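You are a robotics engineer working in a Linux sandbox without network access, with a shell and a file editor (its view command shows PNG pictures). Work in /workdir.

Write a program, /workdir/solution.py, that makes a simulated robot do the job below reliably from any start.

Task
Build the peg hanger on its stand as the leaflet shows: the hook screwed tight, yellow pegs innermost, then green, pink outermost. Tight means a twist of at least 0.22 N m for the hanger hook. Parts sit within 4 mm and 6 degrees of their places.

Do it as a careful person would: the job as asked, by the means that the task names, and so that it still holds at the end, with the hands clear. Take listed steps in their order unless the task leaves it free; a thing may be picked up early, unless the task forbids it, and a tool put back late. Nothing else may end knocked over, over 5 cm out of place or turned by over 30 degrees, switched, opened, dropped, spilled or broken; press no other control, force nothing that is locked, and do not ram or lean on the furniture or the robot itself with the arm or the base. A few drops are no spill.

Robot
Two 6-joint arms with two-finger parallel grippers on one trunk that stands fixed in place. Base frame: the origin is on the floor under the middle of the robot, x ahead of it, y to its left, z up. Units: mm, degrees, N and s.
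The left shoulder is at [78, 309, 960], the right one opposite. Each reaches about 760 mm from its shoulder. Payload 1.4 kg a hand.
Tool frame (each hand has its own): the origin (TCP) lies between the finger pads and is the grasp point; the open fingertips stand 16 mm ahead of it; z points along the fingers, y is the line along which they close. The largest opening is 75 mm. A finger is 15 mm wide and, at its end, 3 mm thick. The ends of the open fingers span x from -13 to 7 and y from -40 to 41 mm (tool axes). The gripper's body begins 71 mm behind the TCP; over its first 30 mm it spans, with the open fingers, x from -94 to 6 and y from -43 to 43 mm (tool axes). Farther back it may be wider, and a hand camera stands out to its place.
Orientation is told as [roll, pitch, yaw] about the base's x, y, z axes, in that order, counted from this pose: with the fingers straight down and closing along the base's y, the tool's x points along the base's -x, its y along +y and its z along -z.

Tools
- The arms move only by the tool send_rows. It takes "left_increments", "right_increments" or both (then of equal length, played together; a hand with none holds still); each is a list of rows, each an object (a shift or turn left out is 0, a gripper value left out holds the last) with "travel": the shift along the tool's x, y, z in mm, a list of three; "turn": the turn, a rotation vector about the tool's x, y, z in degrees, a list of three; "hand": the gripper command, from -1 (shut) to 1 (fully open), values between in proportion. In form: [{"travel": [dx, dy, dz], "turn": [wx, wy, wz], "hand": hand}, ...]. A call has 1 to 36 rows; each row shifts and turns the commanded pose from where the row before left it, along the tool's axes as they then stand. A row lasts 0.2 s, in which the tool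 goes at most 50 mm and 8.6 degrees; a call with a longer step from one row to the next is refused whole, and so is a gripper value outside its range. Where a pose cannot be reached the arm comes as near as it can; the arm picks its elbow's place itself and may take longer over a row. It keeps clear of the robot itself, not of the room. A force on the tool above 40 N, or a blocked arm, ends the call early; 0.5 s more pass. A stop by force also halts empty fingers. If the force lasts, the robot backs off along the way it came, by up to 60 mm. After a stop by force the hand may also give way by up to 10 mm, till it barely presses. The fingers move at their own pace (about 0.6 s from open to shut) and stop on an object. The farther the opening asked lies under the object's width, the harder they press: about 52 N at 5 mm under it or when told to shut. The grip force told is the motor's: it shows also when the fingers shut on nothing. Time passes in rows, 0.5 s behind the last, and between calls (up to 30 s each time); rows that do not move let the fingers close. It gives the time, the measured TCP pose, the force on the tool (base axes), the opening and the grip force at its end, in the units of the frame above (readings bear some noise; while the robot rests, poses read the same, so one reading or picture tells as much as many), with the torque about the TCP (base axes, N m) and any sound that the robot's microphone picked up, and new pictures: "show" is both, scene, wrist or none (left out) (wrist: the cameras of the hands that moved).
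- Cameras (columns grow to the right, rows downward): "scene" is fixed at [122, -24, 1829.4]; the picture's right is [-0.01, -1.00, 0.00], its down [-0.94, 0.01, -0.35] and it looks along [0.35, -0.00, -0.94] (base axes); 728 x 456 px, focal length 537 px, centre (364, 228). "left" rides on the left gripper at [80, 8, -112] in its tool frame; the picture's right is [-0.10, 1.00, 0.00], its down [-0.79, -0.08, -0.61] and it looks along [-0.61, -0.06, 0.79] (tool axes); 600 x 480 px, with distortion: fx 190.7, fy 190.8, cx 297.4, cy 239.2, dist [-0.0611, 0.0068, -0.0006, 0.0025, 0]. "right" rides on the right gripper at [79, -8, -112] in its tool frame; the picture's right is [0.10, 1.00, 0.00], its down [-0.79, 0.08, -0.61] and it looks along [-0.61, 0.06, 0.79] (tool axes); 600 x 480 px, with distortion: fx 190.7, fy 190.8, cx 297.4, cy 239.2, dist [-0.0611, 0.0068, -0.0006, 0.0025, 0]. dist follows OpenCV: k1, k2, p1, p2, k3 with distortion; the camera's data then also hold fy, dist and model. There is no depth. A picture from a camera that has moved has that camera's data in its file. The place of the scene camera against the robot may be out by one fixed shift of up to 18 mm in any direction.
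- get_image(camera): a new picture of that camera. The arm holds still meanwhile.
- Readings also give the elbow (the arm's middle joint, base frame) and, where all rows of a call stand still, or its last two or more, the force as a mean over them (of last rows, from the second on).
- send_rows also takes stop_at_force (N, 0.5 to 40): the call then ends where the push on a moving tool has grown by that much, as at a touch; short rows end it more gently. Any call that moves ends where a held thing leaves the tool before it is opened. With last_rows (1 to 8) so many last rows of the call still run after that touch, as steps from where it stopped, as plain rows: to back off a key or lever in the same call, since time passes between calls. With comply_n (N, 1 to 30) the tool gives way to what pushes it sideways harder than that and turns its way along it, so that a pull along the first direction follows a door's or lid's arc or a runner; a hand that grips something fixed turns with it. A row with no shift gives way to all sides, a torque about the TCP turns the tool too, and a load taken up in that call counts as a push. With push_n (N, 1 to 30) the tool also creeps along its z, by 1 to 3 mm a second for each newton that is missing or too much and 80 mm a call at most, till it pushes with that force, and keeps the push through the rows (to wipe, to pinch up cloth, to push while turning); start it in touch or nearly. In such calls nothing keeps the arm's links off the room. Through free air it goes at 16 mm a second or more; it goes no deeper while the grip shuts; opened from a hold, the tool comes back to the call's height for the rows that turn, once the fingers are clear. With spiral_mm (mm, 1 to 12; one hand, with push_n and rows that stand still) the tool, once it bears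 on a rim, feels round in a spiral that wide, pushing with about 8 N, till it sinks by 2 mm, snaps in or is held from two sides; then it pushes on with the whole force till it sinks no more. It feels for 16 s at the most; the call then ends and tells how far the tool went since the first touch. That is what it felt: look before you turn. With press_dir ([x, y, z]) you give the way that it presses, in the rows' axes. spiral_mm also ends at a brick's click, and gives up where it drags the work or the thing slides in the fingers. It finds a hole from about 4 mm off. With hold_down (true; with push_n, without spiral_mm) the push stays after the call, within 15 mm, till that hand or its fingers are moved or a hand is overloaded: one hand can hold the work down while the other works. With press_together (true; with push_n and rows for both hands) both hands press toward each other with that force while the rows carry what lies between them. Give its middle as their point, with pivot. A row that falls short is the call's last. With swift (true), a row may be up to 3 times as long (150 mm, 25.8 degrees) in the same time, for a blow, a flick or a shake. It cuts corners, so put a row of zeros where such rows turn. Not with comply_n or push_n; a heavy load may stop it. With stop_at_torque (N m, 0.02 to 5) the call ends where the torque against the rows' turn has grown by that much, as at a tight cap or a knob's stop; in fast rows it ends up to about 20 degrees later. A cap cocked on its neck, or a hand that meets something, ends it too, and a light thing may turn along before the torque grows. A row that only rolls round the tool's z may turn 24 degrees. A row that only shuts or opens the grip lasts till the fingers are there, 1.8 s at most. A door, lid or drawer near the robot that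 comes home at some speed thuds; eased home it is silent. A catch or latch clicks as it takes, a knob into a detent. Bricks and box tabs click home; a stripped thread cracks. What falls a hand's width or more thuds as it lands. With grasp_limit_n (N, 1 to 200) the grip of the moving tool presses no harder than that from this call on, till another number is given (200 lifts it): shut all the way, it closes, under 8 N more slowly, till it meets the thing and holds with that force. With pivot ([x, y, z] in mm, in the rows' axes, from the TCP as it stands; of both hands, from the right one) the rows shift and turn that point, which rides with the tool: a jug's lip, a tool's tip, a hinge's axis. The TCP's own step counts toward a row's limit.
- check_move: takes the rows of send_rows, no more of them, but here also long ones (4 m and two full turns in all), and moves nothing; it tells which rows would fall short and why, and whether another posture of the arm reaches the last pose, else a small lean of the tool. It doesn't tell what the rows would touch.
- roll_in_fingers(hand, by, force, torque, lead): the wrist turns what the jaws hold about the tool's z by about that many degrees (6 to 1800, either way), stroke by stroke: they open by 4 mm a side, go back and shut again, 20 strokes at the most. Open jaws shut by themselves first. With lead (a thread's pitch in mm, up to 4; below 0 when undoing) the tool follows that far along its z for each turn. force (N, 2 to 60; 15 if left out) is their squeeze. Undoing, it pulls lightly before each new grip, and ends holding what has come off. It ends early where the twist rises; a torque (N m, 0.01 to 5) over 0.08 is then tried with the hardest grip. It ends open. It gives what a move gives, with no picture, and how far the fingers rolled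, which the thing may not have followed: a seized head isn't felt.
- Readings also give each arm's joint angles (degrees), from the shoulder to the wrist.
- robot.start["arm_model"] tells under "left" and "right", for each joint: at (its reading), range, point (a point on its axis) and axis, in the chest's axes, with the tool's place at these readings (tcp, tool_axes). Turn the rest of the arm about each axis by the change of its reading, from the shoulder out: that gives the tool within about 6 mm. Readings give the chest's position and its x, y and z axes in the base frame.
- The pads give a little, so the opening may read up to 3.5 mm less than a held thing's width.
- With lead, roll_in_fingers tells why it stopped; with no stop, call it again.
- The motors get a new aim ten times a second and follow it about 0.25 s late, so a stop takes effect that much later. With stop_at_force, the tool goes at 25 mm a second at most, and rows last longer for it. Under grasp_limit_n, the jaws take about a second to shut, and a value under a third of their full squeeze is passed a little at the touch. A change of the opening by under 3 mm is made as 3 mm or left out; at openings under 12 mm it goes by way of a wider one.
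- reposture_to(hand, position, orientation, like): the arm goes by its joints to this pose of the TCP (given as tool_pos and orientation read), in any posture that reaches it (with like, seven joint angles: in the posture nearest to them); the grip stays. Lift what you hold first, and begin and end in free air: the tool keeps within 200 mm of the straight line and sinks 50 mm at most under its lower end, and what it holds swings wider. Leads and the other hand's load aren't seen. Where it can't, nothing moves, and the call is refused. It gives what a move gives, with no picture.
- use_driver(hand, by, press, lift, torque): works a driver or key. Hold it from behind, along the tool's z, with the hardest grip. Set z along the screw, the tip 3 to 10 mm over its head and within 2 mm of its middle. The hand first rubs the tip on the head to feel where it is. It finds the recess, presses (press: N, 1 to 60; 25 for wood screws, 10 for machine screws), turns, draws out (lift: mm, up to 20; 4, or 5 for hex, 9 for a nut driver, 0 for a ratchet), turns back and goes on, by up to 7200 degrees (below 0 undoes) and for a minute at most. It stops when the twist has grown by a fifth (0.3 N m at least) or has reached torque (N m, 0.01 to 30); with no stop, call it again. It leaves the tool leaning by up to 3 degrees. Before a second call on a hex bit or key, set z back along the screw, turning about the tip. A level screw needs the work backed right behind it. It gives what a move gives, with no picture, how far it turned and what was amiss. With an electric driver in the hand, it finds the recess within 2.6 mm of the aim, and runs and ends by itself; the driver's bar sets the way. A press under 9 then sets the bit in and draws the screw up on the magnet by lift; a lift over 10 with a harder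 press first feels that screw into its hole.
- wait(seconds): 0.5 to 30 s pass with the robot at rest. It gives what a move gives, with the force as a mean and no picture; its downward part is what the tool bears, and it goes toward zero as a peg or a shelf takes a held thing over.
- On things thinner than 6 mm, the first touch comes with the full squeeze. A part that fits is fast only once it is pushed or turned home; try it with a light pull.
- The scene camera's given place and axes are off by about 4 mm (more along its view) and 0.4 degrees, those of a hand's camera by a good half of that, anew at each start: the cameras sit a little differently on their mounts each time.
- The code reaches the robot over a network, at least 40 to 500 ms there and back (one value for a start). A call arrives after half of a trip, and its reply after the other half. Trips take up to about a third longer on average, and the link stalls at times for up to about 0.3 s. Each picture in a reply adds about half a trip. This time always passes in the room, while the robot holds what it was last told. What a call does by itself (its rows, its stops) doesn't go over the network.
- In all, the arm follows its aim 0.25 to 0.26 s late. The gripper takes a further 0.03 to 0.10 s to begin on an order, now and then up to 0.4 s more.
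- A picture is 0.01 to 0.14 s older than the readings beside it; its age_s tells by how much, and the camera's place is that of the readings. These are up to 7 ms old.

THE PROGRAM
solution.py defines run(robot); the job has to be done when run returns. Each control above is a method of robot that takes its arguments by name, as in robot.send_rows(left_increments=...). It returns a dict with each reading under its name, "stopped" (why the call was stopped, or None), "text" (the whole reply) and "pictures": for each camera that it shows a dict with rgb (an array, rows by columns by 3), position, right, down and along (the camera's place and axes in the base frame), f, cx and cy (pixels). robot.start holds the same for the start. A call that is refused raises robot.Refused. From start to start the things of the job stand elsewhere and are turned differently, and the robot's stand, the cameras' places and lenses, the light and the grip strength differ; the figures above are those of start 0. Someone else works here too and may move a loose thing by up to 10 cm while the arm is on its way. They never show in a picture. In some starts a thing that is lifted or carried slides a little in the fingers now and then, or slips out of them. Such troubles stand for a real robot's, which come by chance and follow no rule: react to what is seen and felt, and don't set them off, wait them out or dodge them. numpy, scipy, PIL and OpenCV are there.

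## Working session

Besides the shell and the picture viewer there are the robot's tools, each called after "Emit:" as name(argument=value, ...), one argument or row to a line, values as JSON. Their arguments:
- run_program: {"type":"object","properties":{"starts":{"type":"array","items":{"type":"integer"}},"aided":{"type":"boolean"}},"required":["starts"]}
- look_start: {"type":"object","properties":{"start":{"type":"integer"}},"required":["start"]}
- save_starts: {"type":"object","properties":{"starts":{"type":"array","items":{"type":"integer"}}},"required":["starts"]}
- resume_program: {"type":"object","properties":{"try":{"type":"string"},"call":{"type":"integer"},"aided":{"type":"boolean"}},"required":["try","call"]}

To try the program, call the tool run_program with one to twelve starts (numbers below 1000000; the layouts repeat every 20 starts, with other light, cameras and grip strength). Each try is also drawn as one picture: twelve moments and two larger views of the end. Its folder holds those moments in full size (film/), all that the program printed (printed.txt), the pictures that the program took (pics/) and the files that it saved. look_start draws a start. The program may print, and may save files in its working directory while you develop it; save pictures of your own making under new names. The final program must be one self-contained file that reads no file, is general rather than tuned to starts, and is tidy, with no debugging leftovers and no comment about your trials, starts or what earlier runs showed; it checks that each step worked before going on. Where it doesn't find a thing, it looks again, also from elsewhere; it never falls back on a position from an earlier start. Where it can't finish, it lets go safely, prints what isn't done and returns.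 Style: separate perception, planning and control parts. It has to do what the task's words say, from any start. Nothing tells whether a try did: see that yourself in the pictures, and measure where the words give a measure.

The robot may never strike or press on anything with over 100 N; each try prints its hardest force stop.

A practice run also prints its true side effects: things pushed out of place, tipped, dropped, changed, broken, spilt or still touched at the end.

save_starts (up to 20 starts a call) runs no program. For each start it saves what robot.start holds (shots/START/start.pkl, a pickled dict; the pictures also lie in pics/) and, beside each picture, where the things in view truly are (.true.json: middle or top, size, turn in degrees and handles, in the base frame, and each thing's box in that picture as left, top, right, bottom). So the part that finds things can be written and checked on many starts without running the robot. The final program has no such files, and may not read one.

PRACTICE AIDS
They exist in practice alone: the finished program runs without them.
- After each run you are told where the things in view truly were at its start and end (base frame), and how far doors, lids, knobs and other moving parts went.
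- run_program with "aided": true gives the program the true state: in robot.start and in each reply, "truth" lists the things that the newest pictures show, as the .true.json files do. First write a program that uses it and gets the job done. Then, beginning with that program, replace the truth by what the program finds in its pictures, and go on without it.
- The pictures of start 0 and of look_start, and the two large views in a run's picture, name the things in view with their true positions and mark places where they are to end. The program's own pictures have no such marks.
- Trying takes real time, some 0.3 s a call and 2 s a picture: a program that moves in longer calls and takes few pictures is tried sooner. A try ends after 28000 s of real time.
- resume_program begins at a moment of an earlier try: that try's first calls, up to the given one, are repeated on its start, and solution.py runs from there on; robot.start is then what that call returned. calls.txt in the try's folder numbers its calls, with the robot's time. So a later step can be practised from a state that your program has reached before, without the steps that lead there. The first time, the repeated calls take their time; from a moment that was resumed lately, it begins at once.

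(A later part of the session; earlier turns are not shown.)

Emit:
run_program(
  starts=[104,105,106,107,108,109,110,111,112,113,114,116],
)

```text
start 104: the program ran to its end; ended at 3209 s after 1216 calls; force stops 0; side effects: none; picture: runs/032_start104/film.png
truly, at the start (base frame, mm): hanger hub middle [689.0, 192.0, 765.0], turned -118.0 degrees; hanger arm middle [410.0, 333.0, 761.0], turned -123.0 degrees; hanger arm middle [452.0, 305.0, 761.0], turned -123.0 degrees; hanger arm middle [494.0, 278.0, 761.0], turned -123.0 degrees; hanger arm middle [535.0, 251.0, 761.0], turned -123.0 degrees; hanging peg middle [510.0, -369.0, 797.0], turned -90.0 degrees; hanging peg middle [460.0, -231.0, 797.0], turned -90.0 degrees; hanging peg middle [460.0, -369.0, 797.0], turned -90.0 degrees; hanging peg middle [560.0, -369.0, 797.0], turned -90.0 degrees; hanging peg middle [460.0, -323.0, 797.0], turned -90.0 degrees; hanging peg middle [510.0, -277.0, 797.0], turned -90.0 degrees; hanging peg middle [560.0, -231.0, 797.0], turned -90.0 degrees; hanging peg middle [510.0, -231.0, 797.0], turned -90.0 degrees; hanging peg middle [560.0, -277.0, 797.0], turned -90.0 degrees; hanging peg middle [560.0, -323.0, 797.0], turned -90.0 degrees; hanging peg middle [460.0, -277.0, 797.0], turned -90.0 degrees
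truly, at the end (base frame, mm): hanger hub middle [535.0, 0.0, 850.0], turned -135.0 degrees; hanger arm middle [596.0, -63.0, 848.0], turned -45.0 degrees; hanger arm middle [472.0, 62.0, 848.0], turned 135.0 degrees; hanger arm middle [597.0, 62.0, 848.0], turned 45.0 degrees; hanger arm middle [472.0, -62.0, 848.0], turned -135.0 degrees; hanging peg middle [487.0, 49.0, 830.0], turned -87.0 degrees; hanging peg middle [584.0, 48.0, 830.0], turned -104.0 degrees; hanging peg middle [487.0, -47.0, 830.0], turned -32.0 degrees; hanging peg middle [583.0, -48.0, 830.0], turned -44.0 degrees; hanging peg middle [610.0, -77.0, 830.0], turned 14.0 degrees; hanging peg middle [457.0, -76.0, 830.0], turned 17.0 degrees; hanging peg middle [459.0, 76.0, 830.0], turned -104.0 degrees; hanging peg middle [612.0, 76.0, 830.0], turned -103.0 degrees; hanging peg middle [430.0, -103.0, 830.0], turned -60.0 degrees; hanging peg middle [430.0, 104.0, 830.0], turned -118.0 degrees; hanging peg middle [640.0, 105.0, 830.0], turned -109.0 degrees

start 105: the program ran to its end; ended at 2019 s after 761 calls; force stops 0; side effects: none; picture: runs/032_start105/film.png
truly, at the start (base frame, mm): hanger hub middle [651.0, 237.0, 765.0], turned -115.0 degrees; hanger arm middle [398.0, 186.0, 761.0], turned -54.0 degrees; hanger arm middle [438.0, 216.0, 761.0], turned -54.0 degrees; hanger arm middle [479.0, 245.0, 761.0], turned -54.0 degrees; hanger arm middle [519.0, 275.0, 761.0], turned -54.0 degrees; hanging peg middle [510.0, -369.0, 797.0], turned -90.0 degrees; hanging peg middle [460.0, -231.0, 797.0], turned -90.0 degrees; hanging peg middle [460.0, -369.0, 797.0], turned -90.0 degrees; hanging peg middle [560.0, -369.0, 797.0], turned -90.0 degrees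; hanging peg middle [460.0, -323.0, 797.0], turned -90.0 degrees; hanging peg middle [510.0, -277.0, 797.0], turned -90.0 degrees; hanging peg middle [560.0, -231.0, 797.0], turned -90.0 degrees; hanging peg middle [510.0, -231.0, 797.0], turned -90.0 degrees; hanging peg middle [560.0, -277.0, 797.0], turned -90.0 degrees; hanging peg middle [560.0, -323.0, 797.0], turned -90.0 degrees; hanging peg middle [460.0, -277.0, 797.0], turned -90.0 degrees
truly, at the end (base frame, mm): hanger hub middle [535.0, 0.0, 850.0], turned -134.0 degrees; hanger arm middle [597.0, 63.0, 848.0], turned 45.0 degrees; hanger arm middle [472.0, 61.0, 848.0], turned 136.0 degrees; hanger arm middle [473.0, -62.0, 848.0], turned -135.0 degrees; hanger arm middle [597.0, -62.0, 848.0], turned -45.0 degrees; hanging peg middle [583.0, -48.0, 830.0], turned -103.0 degrees; hanging peg middle [583.0, 48.0, 830.0], turned -89.0 degrees; hanging peg middle [486.0, 48.0, 830.0], turned -117.0 degrees; hanging peg middle [487.0, -48.0, 830.0], turned -120.0 degrees; hanging peg middle [612.0, -76.0, 830.0], turned -106.0 degrees; hanging peg middle [457.0, 75.0, 830.0], turned -105.0 degrees; hanging peg middle [459.0, -76.0, 830.0], turned -75.0 degrees; hanging peg middle [611.0, 77.0, 830.0], turned -134.0 degrees; hanging peg middle [430.0, -104.0, 830.0], turned -126.0 degrees; hanging peg middle [639.0, -105.0, 830.0], turned -58.0 degrees; hanging peg middle [639.0, 105.0, 830.0], turned -87.0 degrees

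start 106: the program ran to its end; ended at 2062 s after 724 calls; force stops 0; side effects: none; picture: runs/032_start106/film.png
truly, at the start (base frame, mm): hanger hub middle [682.0, 204.0, 765.0], turned -54.0 degrees; hanger arm middle [413.0, 324.0, 761.0], turned -80.0 degrees; hanger arm middle [462.0, 332.0, 761.0], turned -80.0 degrees; hanger arm middle [511.0, 341.0, 761.0], turned -80.0 degrees; hanger arm middle [561.0, 349.0, 761.0], turned -80.0 degrees; hanging peg middle [510.0, -369.0, 797.0], turned -90.0 degrees; hanging peg middle [460.0, -231.0, 797.0], turned -90.0 degrees; hanging peg middle [460.0, -369.0, 797.0], turned -90.0 degrees; hanging peg middle [560.0, -369.0, 797.0], turned -90.0 degrees; hanging peg middle [460.0, -323.0, 797.0], turned -90.0 degrees; hanging peg middle [510.0, -277.0, 797.0], turned -90.0 degrees; hanging peg middle [560.0, -231.0, 797.0], turned -90.0 degrees; hanging peg middle [510.0, -231.0, 797.0], turned -90.0 degrees; hanging peg middle [560.0, -277.0, 797.0], turned -90.0 degrees; hanging peg middle [560.0, -323.0, 797.0], turned -90.0 degrees; hanging peg middle [460.0, -277.0, 797.0], turned -90.0 degrees
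truly, at the end (base frame, mm): hanger hub middle [535.0, 0.0, 850.0], turned -134.0 degrees; hanger arm middle [597.0, 62.0, 848.0], turned 45.0 degrees; hanger arm middle [472.0, 61.0, 848.0], turned 136.0 degrees; hanger arm middle [597.0, -63.0, 848.0], turned -45.0 degrees; hanger arm middle [473.0, -63.0, 848.0], turned -134.0 degrees; hanging peg middle [487.0, -48.0, 830.0], turned -106.0 degrees; hanging peg middle [583.0, 48.0, 830.0], turned -90.0 degrees; hanging peg middle [486.0, 48.0, 830.0], turned -73.0 degrees; hanging peg middle [583.0, -49.0, 830.0], turned -88.0 degrees; hanging peg middle [459.0, -77.0, 830.0], turned -86.0 degrees; hanging peg middle [612.0, -78.0, 830.0], turned -107.0 degrees; hanging peg middle [458.0, 75.0, 830.0], turned -93.0 degrees; hanging peg middle [611.0, 76.0, 830.0], turned -133.0 degrees; hanging peg middle [431.0, -107.0, 830.0], turned -121.0 degrees; hanging peg middle [429.0, 104.0, 830.0], turned -118.0 degrees; hanging peg middle [639.0, 105.0, 830.0], turned -91.0 degrees

start 107: the program ran to its end; ended at 2218 s after 829 calls; force stops 0; side effects: none; picture: runs/032_start107/film.png
truly, at the start (base frame, mm): hanger hub middle [668.0, 192.0, 765.0], turned -52.0 degrees; hanger arm middle [408.0, 336.0, 761.0], turned -118.0 degrees; hanger arm middle [452.0, 312.0, 761.0], turned -118.0 degrees; hanger arm middle [496.0, 288.0, 761.0], turned -118.0 degrees; hanger arm middle [540.0, 265.0, 761.0], turned -118.0 degrees; hanging peg middle [510.0, -369.0, 797.0], turned -90.0 degrees; hanging peg middle [460.0, -231.0, 797.0], turned -90.0 degrees; hanging peg middle [460.0, -369.0, 797.0], turned -90.0 degrees; hanging peg middle [560.0, -369.0, 797.0], turned -90.0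 degrees; hanging peg middle [460.0, -323.0, 797.0], turned -90.0 degrees; hanging peg middle [510.0, -277.0, 797.0], turned -90.0 degrees; hanging peg middle [560.0, -231.0, 797.0], turned -90.0 degrees; hanging peg middle [510.0, -231.0, 797.0], turned -90.0 degrees; hanging peg middle [560.0, -277.0, 797.0], turned -90.0 degrees; hanging peg middle [560.0, -323.0, 797.0], turned -90.0 degrees; hanging peg middle [460.0, -277.0, 797.0], turned -90.0 degrees
truly, at the end (base frame, mm): hanger hub middle [535.0, 0.0, 850.0], turned -135.0 degrees; hanger arm middle [472.0, 62.0, 848.0], turned 135.0 degrees; hanger arm middle [596.0, -63.0, 848.0], turned -46.0 degrees; hanger arm middle [597.0, 62.0, 848.0], turned 45.0 degrees; hanger arm middle [473.0, -62.0, 848.0], turned -135.0 degrees; hanging peg middle [583.0, -49.0, 830.0], turned -65.0 degrees; hanging peg middle [583.0, 48.0, 830.0], turned -93.0 degrees; hanging peg middle [486.0, 49.0, 830.0], turned -75.0 degrees; hanging peg middle [487.0, -48.0, 830.0], turned -92.0 degrees; hanging peg middle [457.0, 76.0, 830.0], turned -28.0 degrees; hanging peg middle [458.0, -76.0, 830.0], turned 7.0 degrees; hanging peg middle [610.0, -77.0, 830.0], turned -61.0 degrees; hanging peg middle [611.0, 77.0, 830.0], turned -131.0 degrees; hanging peg middle [430.0, -105.0, 830.0], turned -66.0 degrees; hanging peg middle [639.0, -106.0, 830.0], turned -79.0 degrees; hanging peg middle [639.0, 105.0, 830.0], turned -106.0 degrees

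start 108: the program ran to its end; ended at 2018 s after 745 calls; force stops 0; side effects: none; picture: runs/032_start108/film.png
truly, at the start (base frame, mm): hanger hub middle [698.0, 226.0, 765.0], turned -108.0 degrees; hanger arm middle [379.0, 240.0, 761.0], turned -67.0 degrees; hanger arm middle [425.0, 260.0, 761.0], turned -67.0 degrees; hanger arm middle [471.0, 279.0, 761.0], turned -67.0 degrees; hanger arm middle [517.0, 299.0, 761.0], turned -67.0 degrees; hanging peg middle [510.0, -369.0, 797.0], turned -90.0 degrees; hanging peg middle [460.0, -231.0, 797.0], turned -90.0 degrees; hanging peg middle [460.0, -369.0, 797.0], turned -90.0 degrees; hanging peg middle [560.0, -369.0, 797.0], turned -90.0 degrees; hanging peg middle [460.0, -323.0, 797.0], turned -90.0 degrees; hanging peg middle [510.0, -277.0, 797.0], turned -90.0 degrees; hanging peg middle [560.0, -231.0, 797.0], turned -90.0 degrees; hanging peg middle [510.0, -231.0, 797.0], turned -90.0 degrees; hanging peg middle [560.0, -277.0, 797.0], turned -90.0 degrees; hanging peg middle [560.0, -323.0, 797.0], turned -90.0 degrees; hanging peg middle [460.0, -277.0, 797.0], turned -90.0 degrees
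truly, at the end (base frame, mm): hanger hub middle [535.0, 0.0, 850.0], turned -135.0 degrees; hanger arm middle [598.0, 61.0, 848.0], turned 44.0 degrees; hanger arm middle [472.0, -62.0, 848.0], turned -135.0 degrees; hanger arm middle [597.0, -63.0, 848.0], turned -45.0 degrees; hanger arm middle [474.0, 62.0, 848.0], turned 134.0 degrees; hanging peg middle [487.0, -49.0, 830.0], turned -86.0 degrees; hanging peg middle [584.0, 47.0, 830.0], turned -90.0 degrees; hanging peg middle [488.0, 48.0, 830.0], turned -76.0 degrees; hanging peg middle [584.0, -48.0, 830.0], turned -92.0 degrees; hanging peg middle [460.0, 78.0, 830.0], turned -63.0 degrees; hanging peg middle [459.0, -76.0, 830.0], turned 16.0 degrees; hanging peg middle [612.0, -77.0, 830.0], turned -40.0 degrees; hanging peg middle [612.0, 75.0, 830.0], turned -104.0 degrees; hanging peg middle [640.0, -105.0, 830.0], turned -36.0 degrees; hanging peg middle [429.0, -104.0, 830.0], turned -120.0 degrees; hanging peg middle [641.0, 103.0, 830.0], turned -90.0 degrees

start 109: the program ran to its end; ended at 2491 s after 851 calls; force stops 0; side effects: none; picture: runs/032_start109/film.png
truly, at the start (base frame, mm): hanger hub middle [718.0, 238.0, 765.0], turned -112.0 degrees; hanger arm middle [402.0, 309.0, 761.0], turned -117.0 degrees; hanger arm middle [446.0, 286.0, 761.0], turned -117.0 degrees; hanger arm middle [491.0, 263.0, 761.0], turned -117.0 degrees; hanger arm middle [535.0, 240.0, 761.0], turned -117.0 degrees; hanging peg middle [510.0, -369.0, 797.0], turned -90.0 degrees; hanging peg middle [460.0, -231.0, 797.0], turned -90.0 degrees; hanging peg middle [460.0, -369.0, 797.0], turned -90.0 degrees; hanging peg middle [560.0, -369.0, 797.0], turned -90.0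 degrees; hanging peg middle [460.0, -323.0, 797.0], turned -90.0 degrees; hanging peg middle [510.0, -277.0, 797.0], turned -90.0 degrees; hanging peg middle [560.0, -231.0, 797.0], turned -90.0 degrees; hanging peg middle [510.0, -231.0, 797.0], turned -90.0 degrees; hanging peg middle [560.0, -277.0, 797.0], turned -90.0 degrees; hanging peg middle [560.0, -323.0, 797.0], turned -90.0 degrees; hanging peg middle [460.0, -277.0, 797.0], turned -90.0 degrees
truly, at the end (base frame, mm): hanger hub middle [535.0, 0.0, 850.0], turned -134.0 degrees; hanger arm middle [473.0, -62.0, 848.0], turned -134.0 degrees; hanger arm middle [597.0, -62.0, 848.0], turned -45.0 degrees; hanger arm middle [597.0, 63.0, 848.0], turned 46.0 degrees; hanger arm middle [472.0, 61.0, 848.0], turned 136.0 degrees; hanging peg middle [583.0, -47.0, 830.0], turned -61.0 degrees; hanging peg middle [582.0, 49.0, 830.0], turned -89.0 degrees; hanging peg middle [488.0, -48.0, 830.0], turned -86.0 degrees; hanging peg middle [486.0, 48.0, 830.0], turned -57.0 degrees; hanging peg middle [459.0, -77.0, 830.0], turned -27.0 degrees; hanging peg middle [457.0, 75.0, 830.0], turned -56.0 degrees; hanging peg middle [611.0, -76.0, 830.0], turned -44.0 degrees; hanging peg middle [611.0, 78.0, 830.0], turned -104.0 degrees; hanging peg middle [428.0, 104.0, 830.0], turned -58.0 degrees; hanging peg middle [639.0, -105.0, 830.0], turned -122.0 degrees; hanging peg middle [639.0, 106.0, 830.0], turned -107.0 degrees

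start 110: the program ran to its end; ended at 2144 s after 778 calls; force stops 0; side effects: none; picture: runs/032_start110/film.png
truly, at the start (base frame, mm): hanger hub middle [536.0, 104.0, 765.0], turned -84.0 degrees; hanger arm middle [394.0, 306.0, 761.0], turned -85.0 degrees; hanger arm middle [444.0, 310.0, 761.0], turned -85.0 degrees; hanger arm middle [493.0, 314.0, 761.0], turned -85.0 degrees; hanger arm middle [543.0, 318.0, 761.0], turned -85.0 degrees; hanging peg middle [510.0, -369.0, 797.0], turned -90.0 degrees; hanging peg middle [460.0, -231.0, 797.0], turned -90.0 degrees; hanging peg middle [460.0, -369.0, 797.0], turned -90.0 degrees; hanging peg middle [560.0, -369.0, 797.0], turned -90.0 degrees; hanging peg middle [460.0, -323.0, 797.0], turned -90.0 degrees; hanging peg middle [510.0, -277.0, 797.0], turned -90.0 degrees; hanging peg middle [560.0, -231.0, 797.0], turned -90.0 degrees; hanging peg middle [510.0, -231.0, 797.0], turned -90.0 degrees; hanging peg middle [560.0, -277.0, 797.0], turned -90.0 degrees; hanging peg middle [560.0, -323.0, 797.0], turned -90.0 degrees; hanging peg middle [460.0, -277.0, 797.0], turned -90.0 degrees
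truly, at the end (base frame, mm): hanger hub middle [535.0, 0.0, 850.0], turned -134.0 degrees; hanger arm middle [597.0, 63.0, 848.0], turned 46.0 degrees; hanger arm middle [474.0, -63.0, 848.0], turned -134.0 degrees; hanger arm middle [471.0, 61.0, 848.0], turned 136.0 degrees; hanger arm middle [598.0, -62.0, 848.0], turned -44.0 degrees; hanging peg middle [488.0, -49.0, 830.0], turned -88.0 degrees; hanging peg middle [583.0, 49.0, 830.0], turned -106.0 degrees; hanging peg middle [485.0, 47.0, 830.0], turned -75.0 degrees; hanging peg middle [584.0, -47.0, 830.0], turned -43.0 degrees; hanging peg middle [457.0, 75.0, 830.0], turned -88.0 degrees; hanging peg middle [613.0, -76.0, 830.0], turned -59.0 degrees; hanging peg middle [460.0, -77.0, 830.0], turned -58.0 degrees; hanging peg middle [610.0, 77.0, 830.0], turned -102.0 degrees; hanging peg middle [428.0, 103.0, 830.0], turned -69.0 degrees; hanging peg middle [642.0, -104.0, 830.0], turned -45.0 degrees; hanging peg middle [639.0, 106.0, 830.0], turned -88.0 degrees

start 111: the program ran to its end; ended at 2350 s after 797 calls; force stops 0; side effects: none; picture: runs/032_start111/film.png
truly, at the start (base frame, mm): hanger hub middle [596.0, 220.0, 765.0], turned -91.0 degrees; hanger arm middle [361.0, 341.0, 761.0], turned -93.0 degrees; hanger arm middle [411.0, 339.0, 761.0], turned -93.0 degrees; hanger arm middle [461.0, 337.0, 761.0], turned -93.0 degrees; hanger arm middle [511.0, 334.0, 761.0], turned -93.0 degrees; hanging peg middle [510.0, -369.0, 797.0], turned -90.0 degrees; hanging peg middle [460.0, -231.0, 797.0], turned -90.0 degrees; hanging peg middle [460.0, -369.0, 797.0], turned -90.0 degrees; hanging peg middle [560.0, -369.0, 797.0], turned -90.0 degrees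; hanging peg middle [460.0, -323.0, 797.0], turned -90.0 degrees; hanging peg middle [510.0, -277.0, 797.0], turned -90.0 degrees; hanging peg middle [560.0, -231.0, 797.0], turned -90.0 degrees; hanging peg middle [510.0, -231.0, 797.0], turned -90.0 degrees; hanging peg middle [560.0, -277.0, 797.0], turned -90.0 degrees; hanging peg middle [560.0, -323.0, 797.0], turned -90.0 degrees; hanging peg middle [460.0, -277.0, 797.0], turned -90.0 degrees
truly, at the end (base frame, mm): hanger hub middle [535.0, 0.0, 850.0], turned -135.0 degrees; hanger arm middle [472.0, -61.0, 848.0], turned -135.0 degrees; hanger arm middle [472.0, 62.0, 848.0], turned 135.0 degrees; hanger arm middle [598.0, 62.0, 848.0], turned 45.0 degrees; hanger arm middle [596.0, -63.0, 848.0], turned -46.0 degrees; hanging peg middle [583.0, -49.0, 830.0], turned -74.0 degrees; hanging peg middle [583.0, 48.0, 830.0], turned -86.0 degrees; hanging peg middle [486.0, 48.0, 830.0], turned -72.0 degrees; hanging peg middle [487.0, -47.0, 830.0], turned -120.0 degrees; hanging peg middle [459.0, 76.0, 830.0], turned -30.0 degrees; hanging peg middle [610.0, -77.0, 830.0], turned -65.0 degrees; hanging peg middle [458.0, -75.0, 830.0], turned -76.0 degrees; hanging peg middle [613.0, 76.0, 830.0], turned -104.0 degrees; hanging peg middle [429.0, 105.0, 830.0], turned -122.0 degrees; hanging peg middle [638.0, -106.0, 830.0], turned -77.0 degrees; hanging peg middle [640.0, 104.0, 830.0], turned -92.0 degrees

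start 112: the program ran to its end; ended at 2057 s after 749 calls; force stops 0; side effects: none; picture: runs/032_start112/film.png
truly, at the start (base frame, mm): hanger hub middle [653.0, 266.0, 765.0], turned -107.0 degrees; hanger arm middle [397.0, 194.0, 761.0], turned -88.0 degrees; hanger arm middle [447.0, 196.0, 761.0], turned -88.0 degrees; hanger arm middle [497.0, 198.0, 761.0], turned -88.0 degrees; hanger arm middle [547.0, 200.0, 761.0], turned -88.0 degrees; hanging peg middle [510.0, -369.0, 797.0], turned -90.0 degrees; hanging peg middle [460.0, -231.0, 797.0], turned -90.0 degrees; hanging peg middle [460.0, -369.0, 797.0], turned -90.0 degrees; hanging peg middle [560.0, -369.0, 797.0], turned -90.0 degrees; hanging peg middle [460.0, -323.0, 797.0], turned -90.0 degrees; hanging peg middle [510.0, -277.0, 797.0], turned -90.0 degrees; hanging peg middle [560.0, -231.0, 797.0], turned -90.0 degrees; hanging peg middle [510.0, -231.0, 797.0], turned -90.0 degrees; hanging peg middle [560.0, -277.0, 797.0], turned -90.0 degrees; hanging peg middle [560.0, -323.0, 797.0], turned -90.0 degrees; hanging peg middle [460.0, -277.0, 797.0], turned -90.0 degrees
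truly, at the end (base frame, mm): hanger hub middle [535.0, 0.0, 850.0], turned -134.0 degrees; hanger arm middle [474.0, -63.0, 848.0], turned -134.0 degrees; hanger arm middle [598.0, -61.0, 848.0], turned -44.0 degrees; hanger arm middle [471.0, 61.0, 848.0], turned 136.0 degrees; hanger arm middle [596.0, 63.0, 848.0], turned 46.0 degrees; hanging peg middle [584.0, -48.0, 830.0], turned -63.0 degrees; hanging peg middle [583.0, 50.0, 830.0], turned -88.0 degrees; hanging peg middle [486.0, 47.0, 830.0], turned -74.0 degrees; hanging peg middle [488.0, -48.0, 830.0], turned -107.0 degrees; hanging peg middle [613.0, -76.0, 830.0], turned -57.0 degrees; hanging peg middle [460.0, -77.0, 830.0], turned -88.0 degrees; hanging peg middle [456.0, 74.0, 830.0], turned -85.0 degrees; hanging peg middle [610.0, 77.0, 830.0], turned -105.0 degrees; hanging peg middle [432.0, -106.0, 830.0], turned -166.0 degrees; hanging peg middle [428.0, 103.0, 830.0], turned -105.0 degrees; hanging peg middle [638.0, 107.0, 830.0], turned -103.0 degrees

start 113: the program ran to its end; ended at 2031 s after 759 calls; force stops 0; side effects: none; picture: runs/032_start113/film.png
truly, at the start (base frame, mm): hanger hub middle [691.0, 239.0, 765.0], turned -93.0 degrees; hanger arm middle [400.0, 203.0, 761.0], turned -74.0 degrees; hanger arm middle [448.0, 217.0, 761.0], turned -74.0 degrees; hanger arm middle [496.0, 231.0, 761.0], turned -74.0 degrees; hanger arm middle [544.0, 245.0, 761.0], turned -74.0 degrees; hanging peg middle [510.0, -369.0, 797.0], turned -90.0 degrees; hanging peg middle [460.0, -231.0, 797.0], turned -90.0 degrees; hanging peg middle [460.0, -369.0, 797.0], turned -90.0 degrees; hanging peg middle [560.0, -369.0, 797.0], turned -90.0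 degrees; hanging peg middle [460.0, -323.0, 797.0], turned -90.0 degrees; hanging peg middle [510.0, -277.0, 797.0], turned -90.0 degrees; hanging peg middle [560.0, -231.0, 797.0], turned -90.0 degrees; hanging peg middle [510.0, -231.0, 797.0], turned -90.0 degrees; hanging peg middle [560.0, -277.0, 797.0], turned -90.0 degrees; hanging peg middle [560.0, -323.0, 797.0], turned -90.0 degrees; hanging peg middle [460.0, -277.0, 797.0], turned -90.0 degrees
truly, at the end (base frame, mm): hanger hub middle [535.0, 0.0, 850.0], turned -135.0 degrees; hanger arm middle [598.0, 62.0, 848.0], turned 45.0 degrees; hanger arm middle [596.0, -63.0, 848.0], turned -46.0 degrees; hanger arm middle [473.0, -62.0, 848.0], turned -135.0 degrees; hanger arm middle [473.0, 62.0, 848.0], turned 135.0 degrees; hanging peg middle [583.0, -48.0, 830.0], turned -91.0 degrees; hanging peg middle [583.0, 48.0, 830.0], turned -88.0 degrees; hanging peg middle [486.0, -47.0, 830.0], turned -74.0 degrees; hanging peg middle [487.0, 47.0, 830.0], turned -58.0 degrees; hanging peg middle [458.0, -76.0, 830.0], turned -93.0 degrees; hanging peg middle [610.0, -77.0, 830.0], turned -78.0 degrees; hanging peg middle [458.0, 76.0, 830.0], turned -108.0 degrees; hanging peg middle [611.0, 76.0, 830.0], turned -105.0 degrees; hanging peg middle [430.0, 104.0, 830.0], turned -92.0 degrees; hanging peg middle [638.0, -106.0, 830.0], turned -137.0 degrees; hanging peg middle [640.0, 105.0, 830.0], turned -101.0 degrees

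start 114: the program ran to its end; ended at 2225 s after 796 calls; force stops 0; side effects: none; picture: runs/032_start114/film.png
truly, at the start (base frame, mm): hanger hub middle [695.0, 260.0, 765.0], turned -82.0 degrees; hanger arm middle [384.0, 160.0, 761.0], turned -67.0 degrees; hanger arm middle [430.0, 180.0, 761.0], turned -67.0 degrees; hanger arm middle [477.0, 199.0, 761.0], turned -67.0 degrees; hanger arm middle [523.0, 218.0, 761.0], turned -67.0 degrees; hanging peg middle [510.0, -369.0, 797.0], turned -90.0 degrees; hanging peg middle [460.0, -231.0, 797.0], turned -90.0 degrees; hanging peg middle [460.0, -369.0, 797.0], turned -90.0 degrees; hanging peg middle [560.0, -369.0, 797.0], turned -90.0 degrees; hanging peg middle [460.0, -323.0, 797.0], turned -90.0 degrees; hanging peg middle [510.0, -277.0, 797.0], turned -90.0 degrees; hanging peg middle [560.0, -231.0, 797.0], turned -90.0 degrees; hanging peg middle [510.0, -231.0, 797.0], turned -90.0 degrees; hanging peg middle [560.0, -277.0, 797.0], turned -90.0 degrees; hanging peg middle [560.0, -323.0, 797.0], turned -90.0 degrees; hanging peg middle [460.0, -277.0, 797.0], turned -90.0 degrees
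truly, at the end (base frame, mm): hanger hub middle [535.0, 0.0, 850.0], turned -135.0 degrees; hanger arm middle [472.0, -62.0, 848.0], turned -135.0 degrees; hanger arm middle [596.0, -63.0, 848.0], turned -46.0 degrees; hanger arm middle [597.0, 61.0, 848.0], turned 44.0 degrees; hanger arm middle [472.0, 62.0, 848.0], turned 135.0 degrees; hanging peg middle [582.0, -49.0, 830.0], turned -93.0 degrees; hanging peg middle [584.0, 47.0, 830.0], turned -103.0 degrees; hanging peg middle [486.0, -48.0, 830.0], turned -57.0 degrees; hanging peg middle [487.0, 48.0, 830.0], turned -102.0 degrees; hanging peg middle [457.0, -75.0, 830.0], turned -90.0 degrees; hanging peg middle [458.0, 76.0, 830.0], turned -91.0 degrees; hanging peg middle [609.0, -78.0, 830.0], turned -104.0 degrees; hanging peg middle [612.0, 76.0, 830.0], turned -109.0 degrees; hanging peg middle [638.0, -107.0, 830.0], turned -137.0 degrees; hanging peg middle [429.0, -104.0, 830.0], turned -135.0 degrees; hanging peg middle [640.0, 104.0, 830.0], turned -88.0 degrees

start 116: the program ran to its end; ended at 2463 s after 785 calls; force stops 0; side effects: none; picture: runs/032_start116/film.png
truly, at the start (base frame, mm): hanger hub middle [549.0, 135.0, 765.0], turned -90.0 degrees; hanger arm middle [404.0, 348.0, 761.0], turned -110.0 degrees; hanger arm middle [451.0, 331.0, 761.0], turned -110.0 degrees; hanger arm middle [499.0, 315.0, 761.0], turned -110.0 degrees; hanger arm middle [546.0, 298.0, 761.0], turned -110.0 degrees; hanging peg middle [510.0, -369.0, 797.0], turned -90.0 degrees; hanging peg middle [460.0, -231.0, 797.0], turned -90.0 degrees; hanging peg middle [460.0, -369.0, 797.0], turned -90.0 degrees; hanging peg middle [560.0, -369.0, 797.0], turned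 -90.0 degrees; hanging peg middle [460.0, -323.0, 797.0], turned -90.0 degrees; hanging peg middle [510.0, -277.0, 797.0], turned -90.0 degrees; hanging peg middle [560.0, -231.0, 797.0], turned -90.0 degrees; hanging peg middle [510.0, -231.0, 797.0], turned -90.0 degrees; hanging peg middle [560.0, -277.0, 797.0], turned -90.0 degrees; hanging peg middle [560.0, -323.0, 797.0], turned -90.0 degrees; hanging peg middle [460.0, -277.0, 797.0], turned -90.0 degrees
truly, at the end (base frame, mm): hanger hub middle [535.0, 0.0, 850.0], turned -135.0 degrees; hanger arm middle [597.0, -63.0, 848.0], turned -46.0 degrees; hanger arm middle [473.0, -62.0, 848.0], turned -135.0 degrees; hanger arm middle [473.0, 62.0, 848.0], turned 135.0 degrees; hanger arm middle [598.0, 62.0, 848.0], turned 45.0 degrees; hanging peg middle [583.0, -49.0, 830.0], turned -105.0 degrees; hanging peg middle [584.0, 48.0, 830.0], turned -89.0 degrees; hanging peg middle [487.0, -48.0, 830.0], turned -77.0 degrees; hanging peg middle [487.0, 48.0, 830.0], turned -134.0 degrees; hanging peg middle [458.0, -76.0, 830.0], turned -107.0 degrees; hanging peg middle [458.0, 76.0, 830.0], turned -53.0 degrees; hanging peg middle [611.0, -77.0, 830.0], turned -107.0 degrees; hanging peg middle [612.0, 76.0, 830.0], turned -120.0 degrees; hanging peg middle [430.0, 104.0, 830.0], turned -119.0 degrees; hanging peg middle [639.0, -106.0, 830.0], turned -138.0 degrees; hanging peg middle [640.0, 105.0, 830.0], turned -108.0 degrees
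```

```bash
cd /workdir && grep -E "SETBACK|FIND|FOUND|JUDGE.*False|Traceback|thud|blocked" runs/032_start*/log.txt | cut -c6-220; cat runs/032_start*/printed.txt | head; grep -h "pull" runs/032_start*/log.txt | awk '{printf "%s ", $3} END{print ""}'
```

```text
032_start104/log.txt:[495] SETBACK the blue arm does not go in
032_start104/log.txt:[582] SETBACK the blue arm does not go in
032_start104/log.txt:[669] SETBACK the blue arm does not go in
032_start104/log.txt:[694] FIND ['blue arm']
032_start104/log.txt:[727] FOUND blue arm [ 446.44 -510.12  760.49] [-0.15 -0.03  0.99] -27.56 
032_start104/log.txt:[824] SETBACK the blue arm does not go in
032_start104/log.txt:[917] SETBACK the blue arm does not go in
032_start104/log.txt:[1010] SETBACK the blue arm does not go in
032_start104/log.txt:[1035] FIND ['blue arm']
032_start104/log.txt:[1066] FOUND blue arm [ 445.14 -507.53  760.99] [-0.15 -0.02  0.99] -27.47 
032_start107/log.txt:[1866] TEXT left ['head pan, tilt: [-1.2, 67.9]', 'stops so far: 1', 'stopped in row 17 (left hand): the arm was blocked; the commanded pose is now the measured one'] [-0.2, -0.1, 0.3] [-0.01, -
032_start107/log.txt:[1878] TEXT left ['head pan, tilt: [-1.2, 67.9]', 'stops so far: 2', 'stopped in row 5 (left hand): the arm was blocked; the commanded pose is now the measured one'] [-0.2, -0.7, -0.1] [0.02, -0
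032_start107/log.txt:[1889] TEXT left ['head pan, tilt: [-1.2, 67.9]', 'stops so far: 3', 'stopped in row 34 (left hand): the arm was blocked; the commanded pose is now the measured one'] [0.5, -0.8, -0.3] [-0.02, 0
032_start108/log.txt:[516] FOUND white hook [600.38 237.26 739.92] [-0. -0.  1.] -60.99 
032_start108/log.txt:[516] SETBACK the white hook is not where it was
032_start116/log.txt:[614] SETBACK the white hook has moved
0.38 0.43 0.40 0.51 0.11 0.19 0.25 0.29 0.25 0.34 0.41 0.28 0.51 0.65 0.34 0.54 0.66 0.01 0.04 0.05 0.04 0.04 0.05 0.07 0.05 0.06 0.03 0.05 0.04 0.01 0.03 0.39 0.65 0.27 0.37 0.43 0.55 0.29 0.42 0.49 0.26 0.46 0.53 0.28 0.50 0.49 0.15 0.15 0.25 0.27 0.32 0.33 0.25 0.66 0.65 0.05 0.04 0.05 0.05 0.08 0.06 0.07 0.05 0.04 0.03 0.06 0.05 0.00 0.04 0.22 0.39 0.46 0.43 0.54 0.23 0.39 0.46 0.48 0.62 0.28 0.41 0.55 
```

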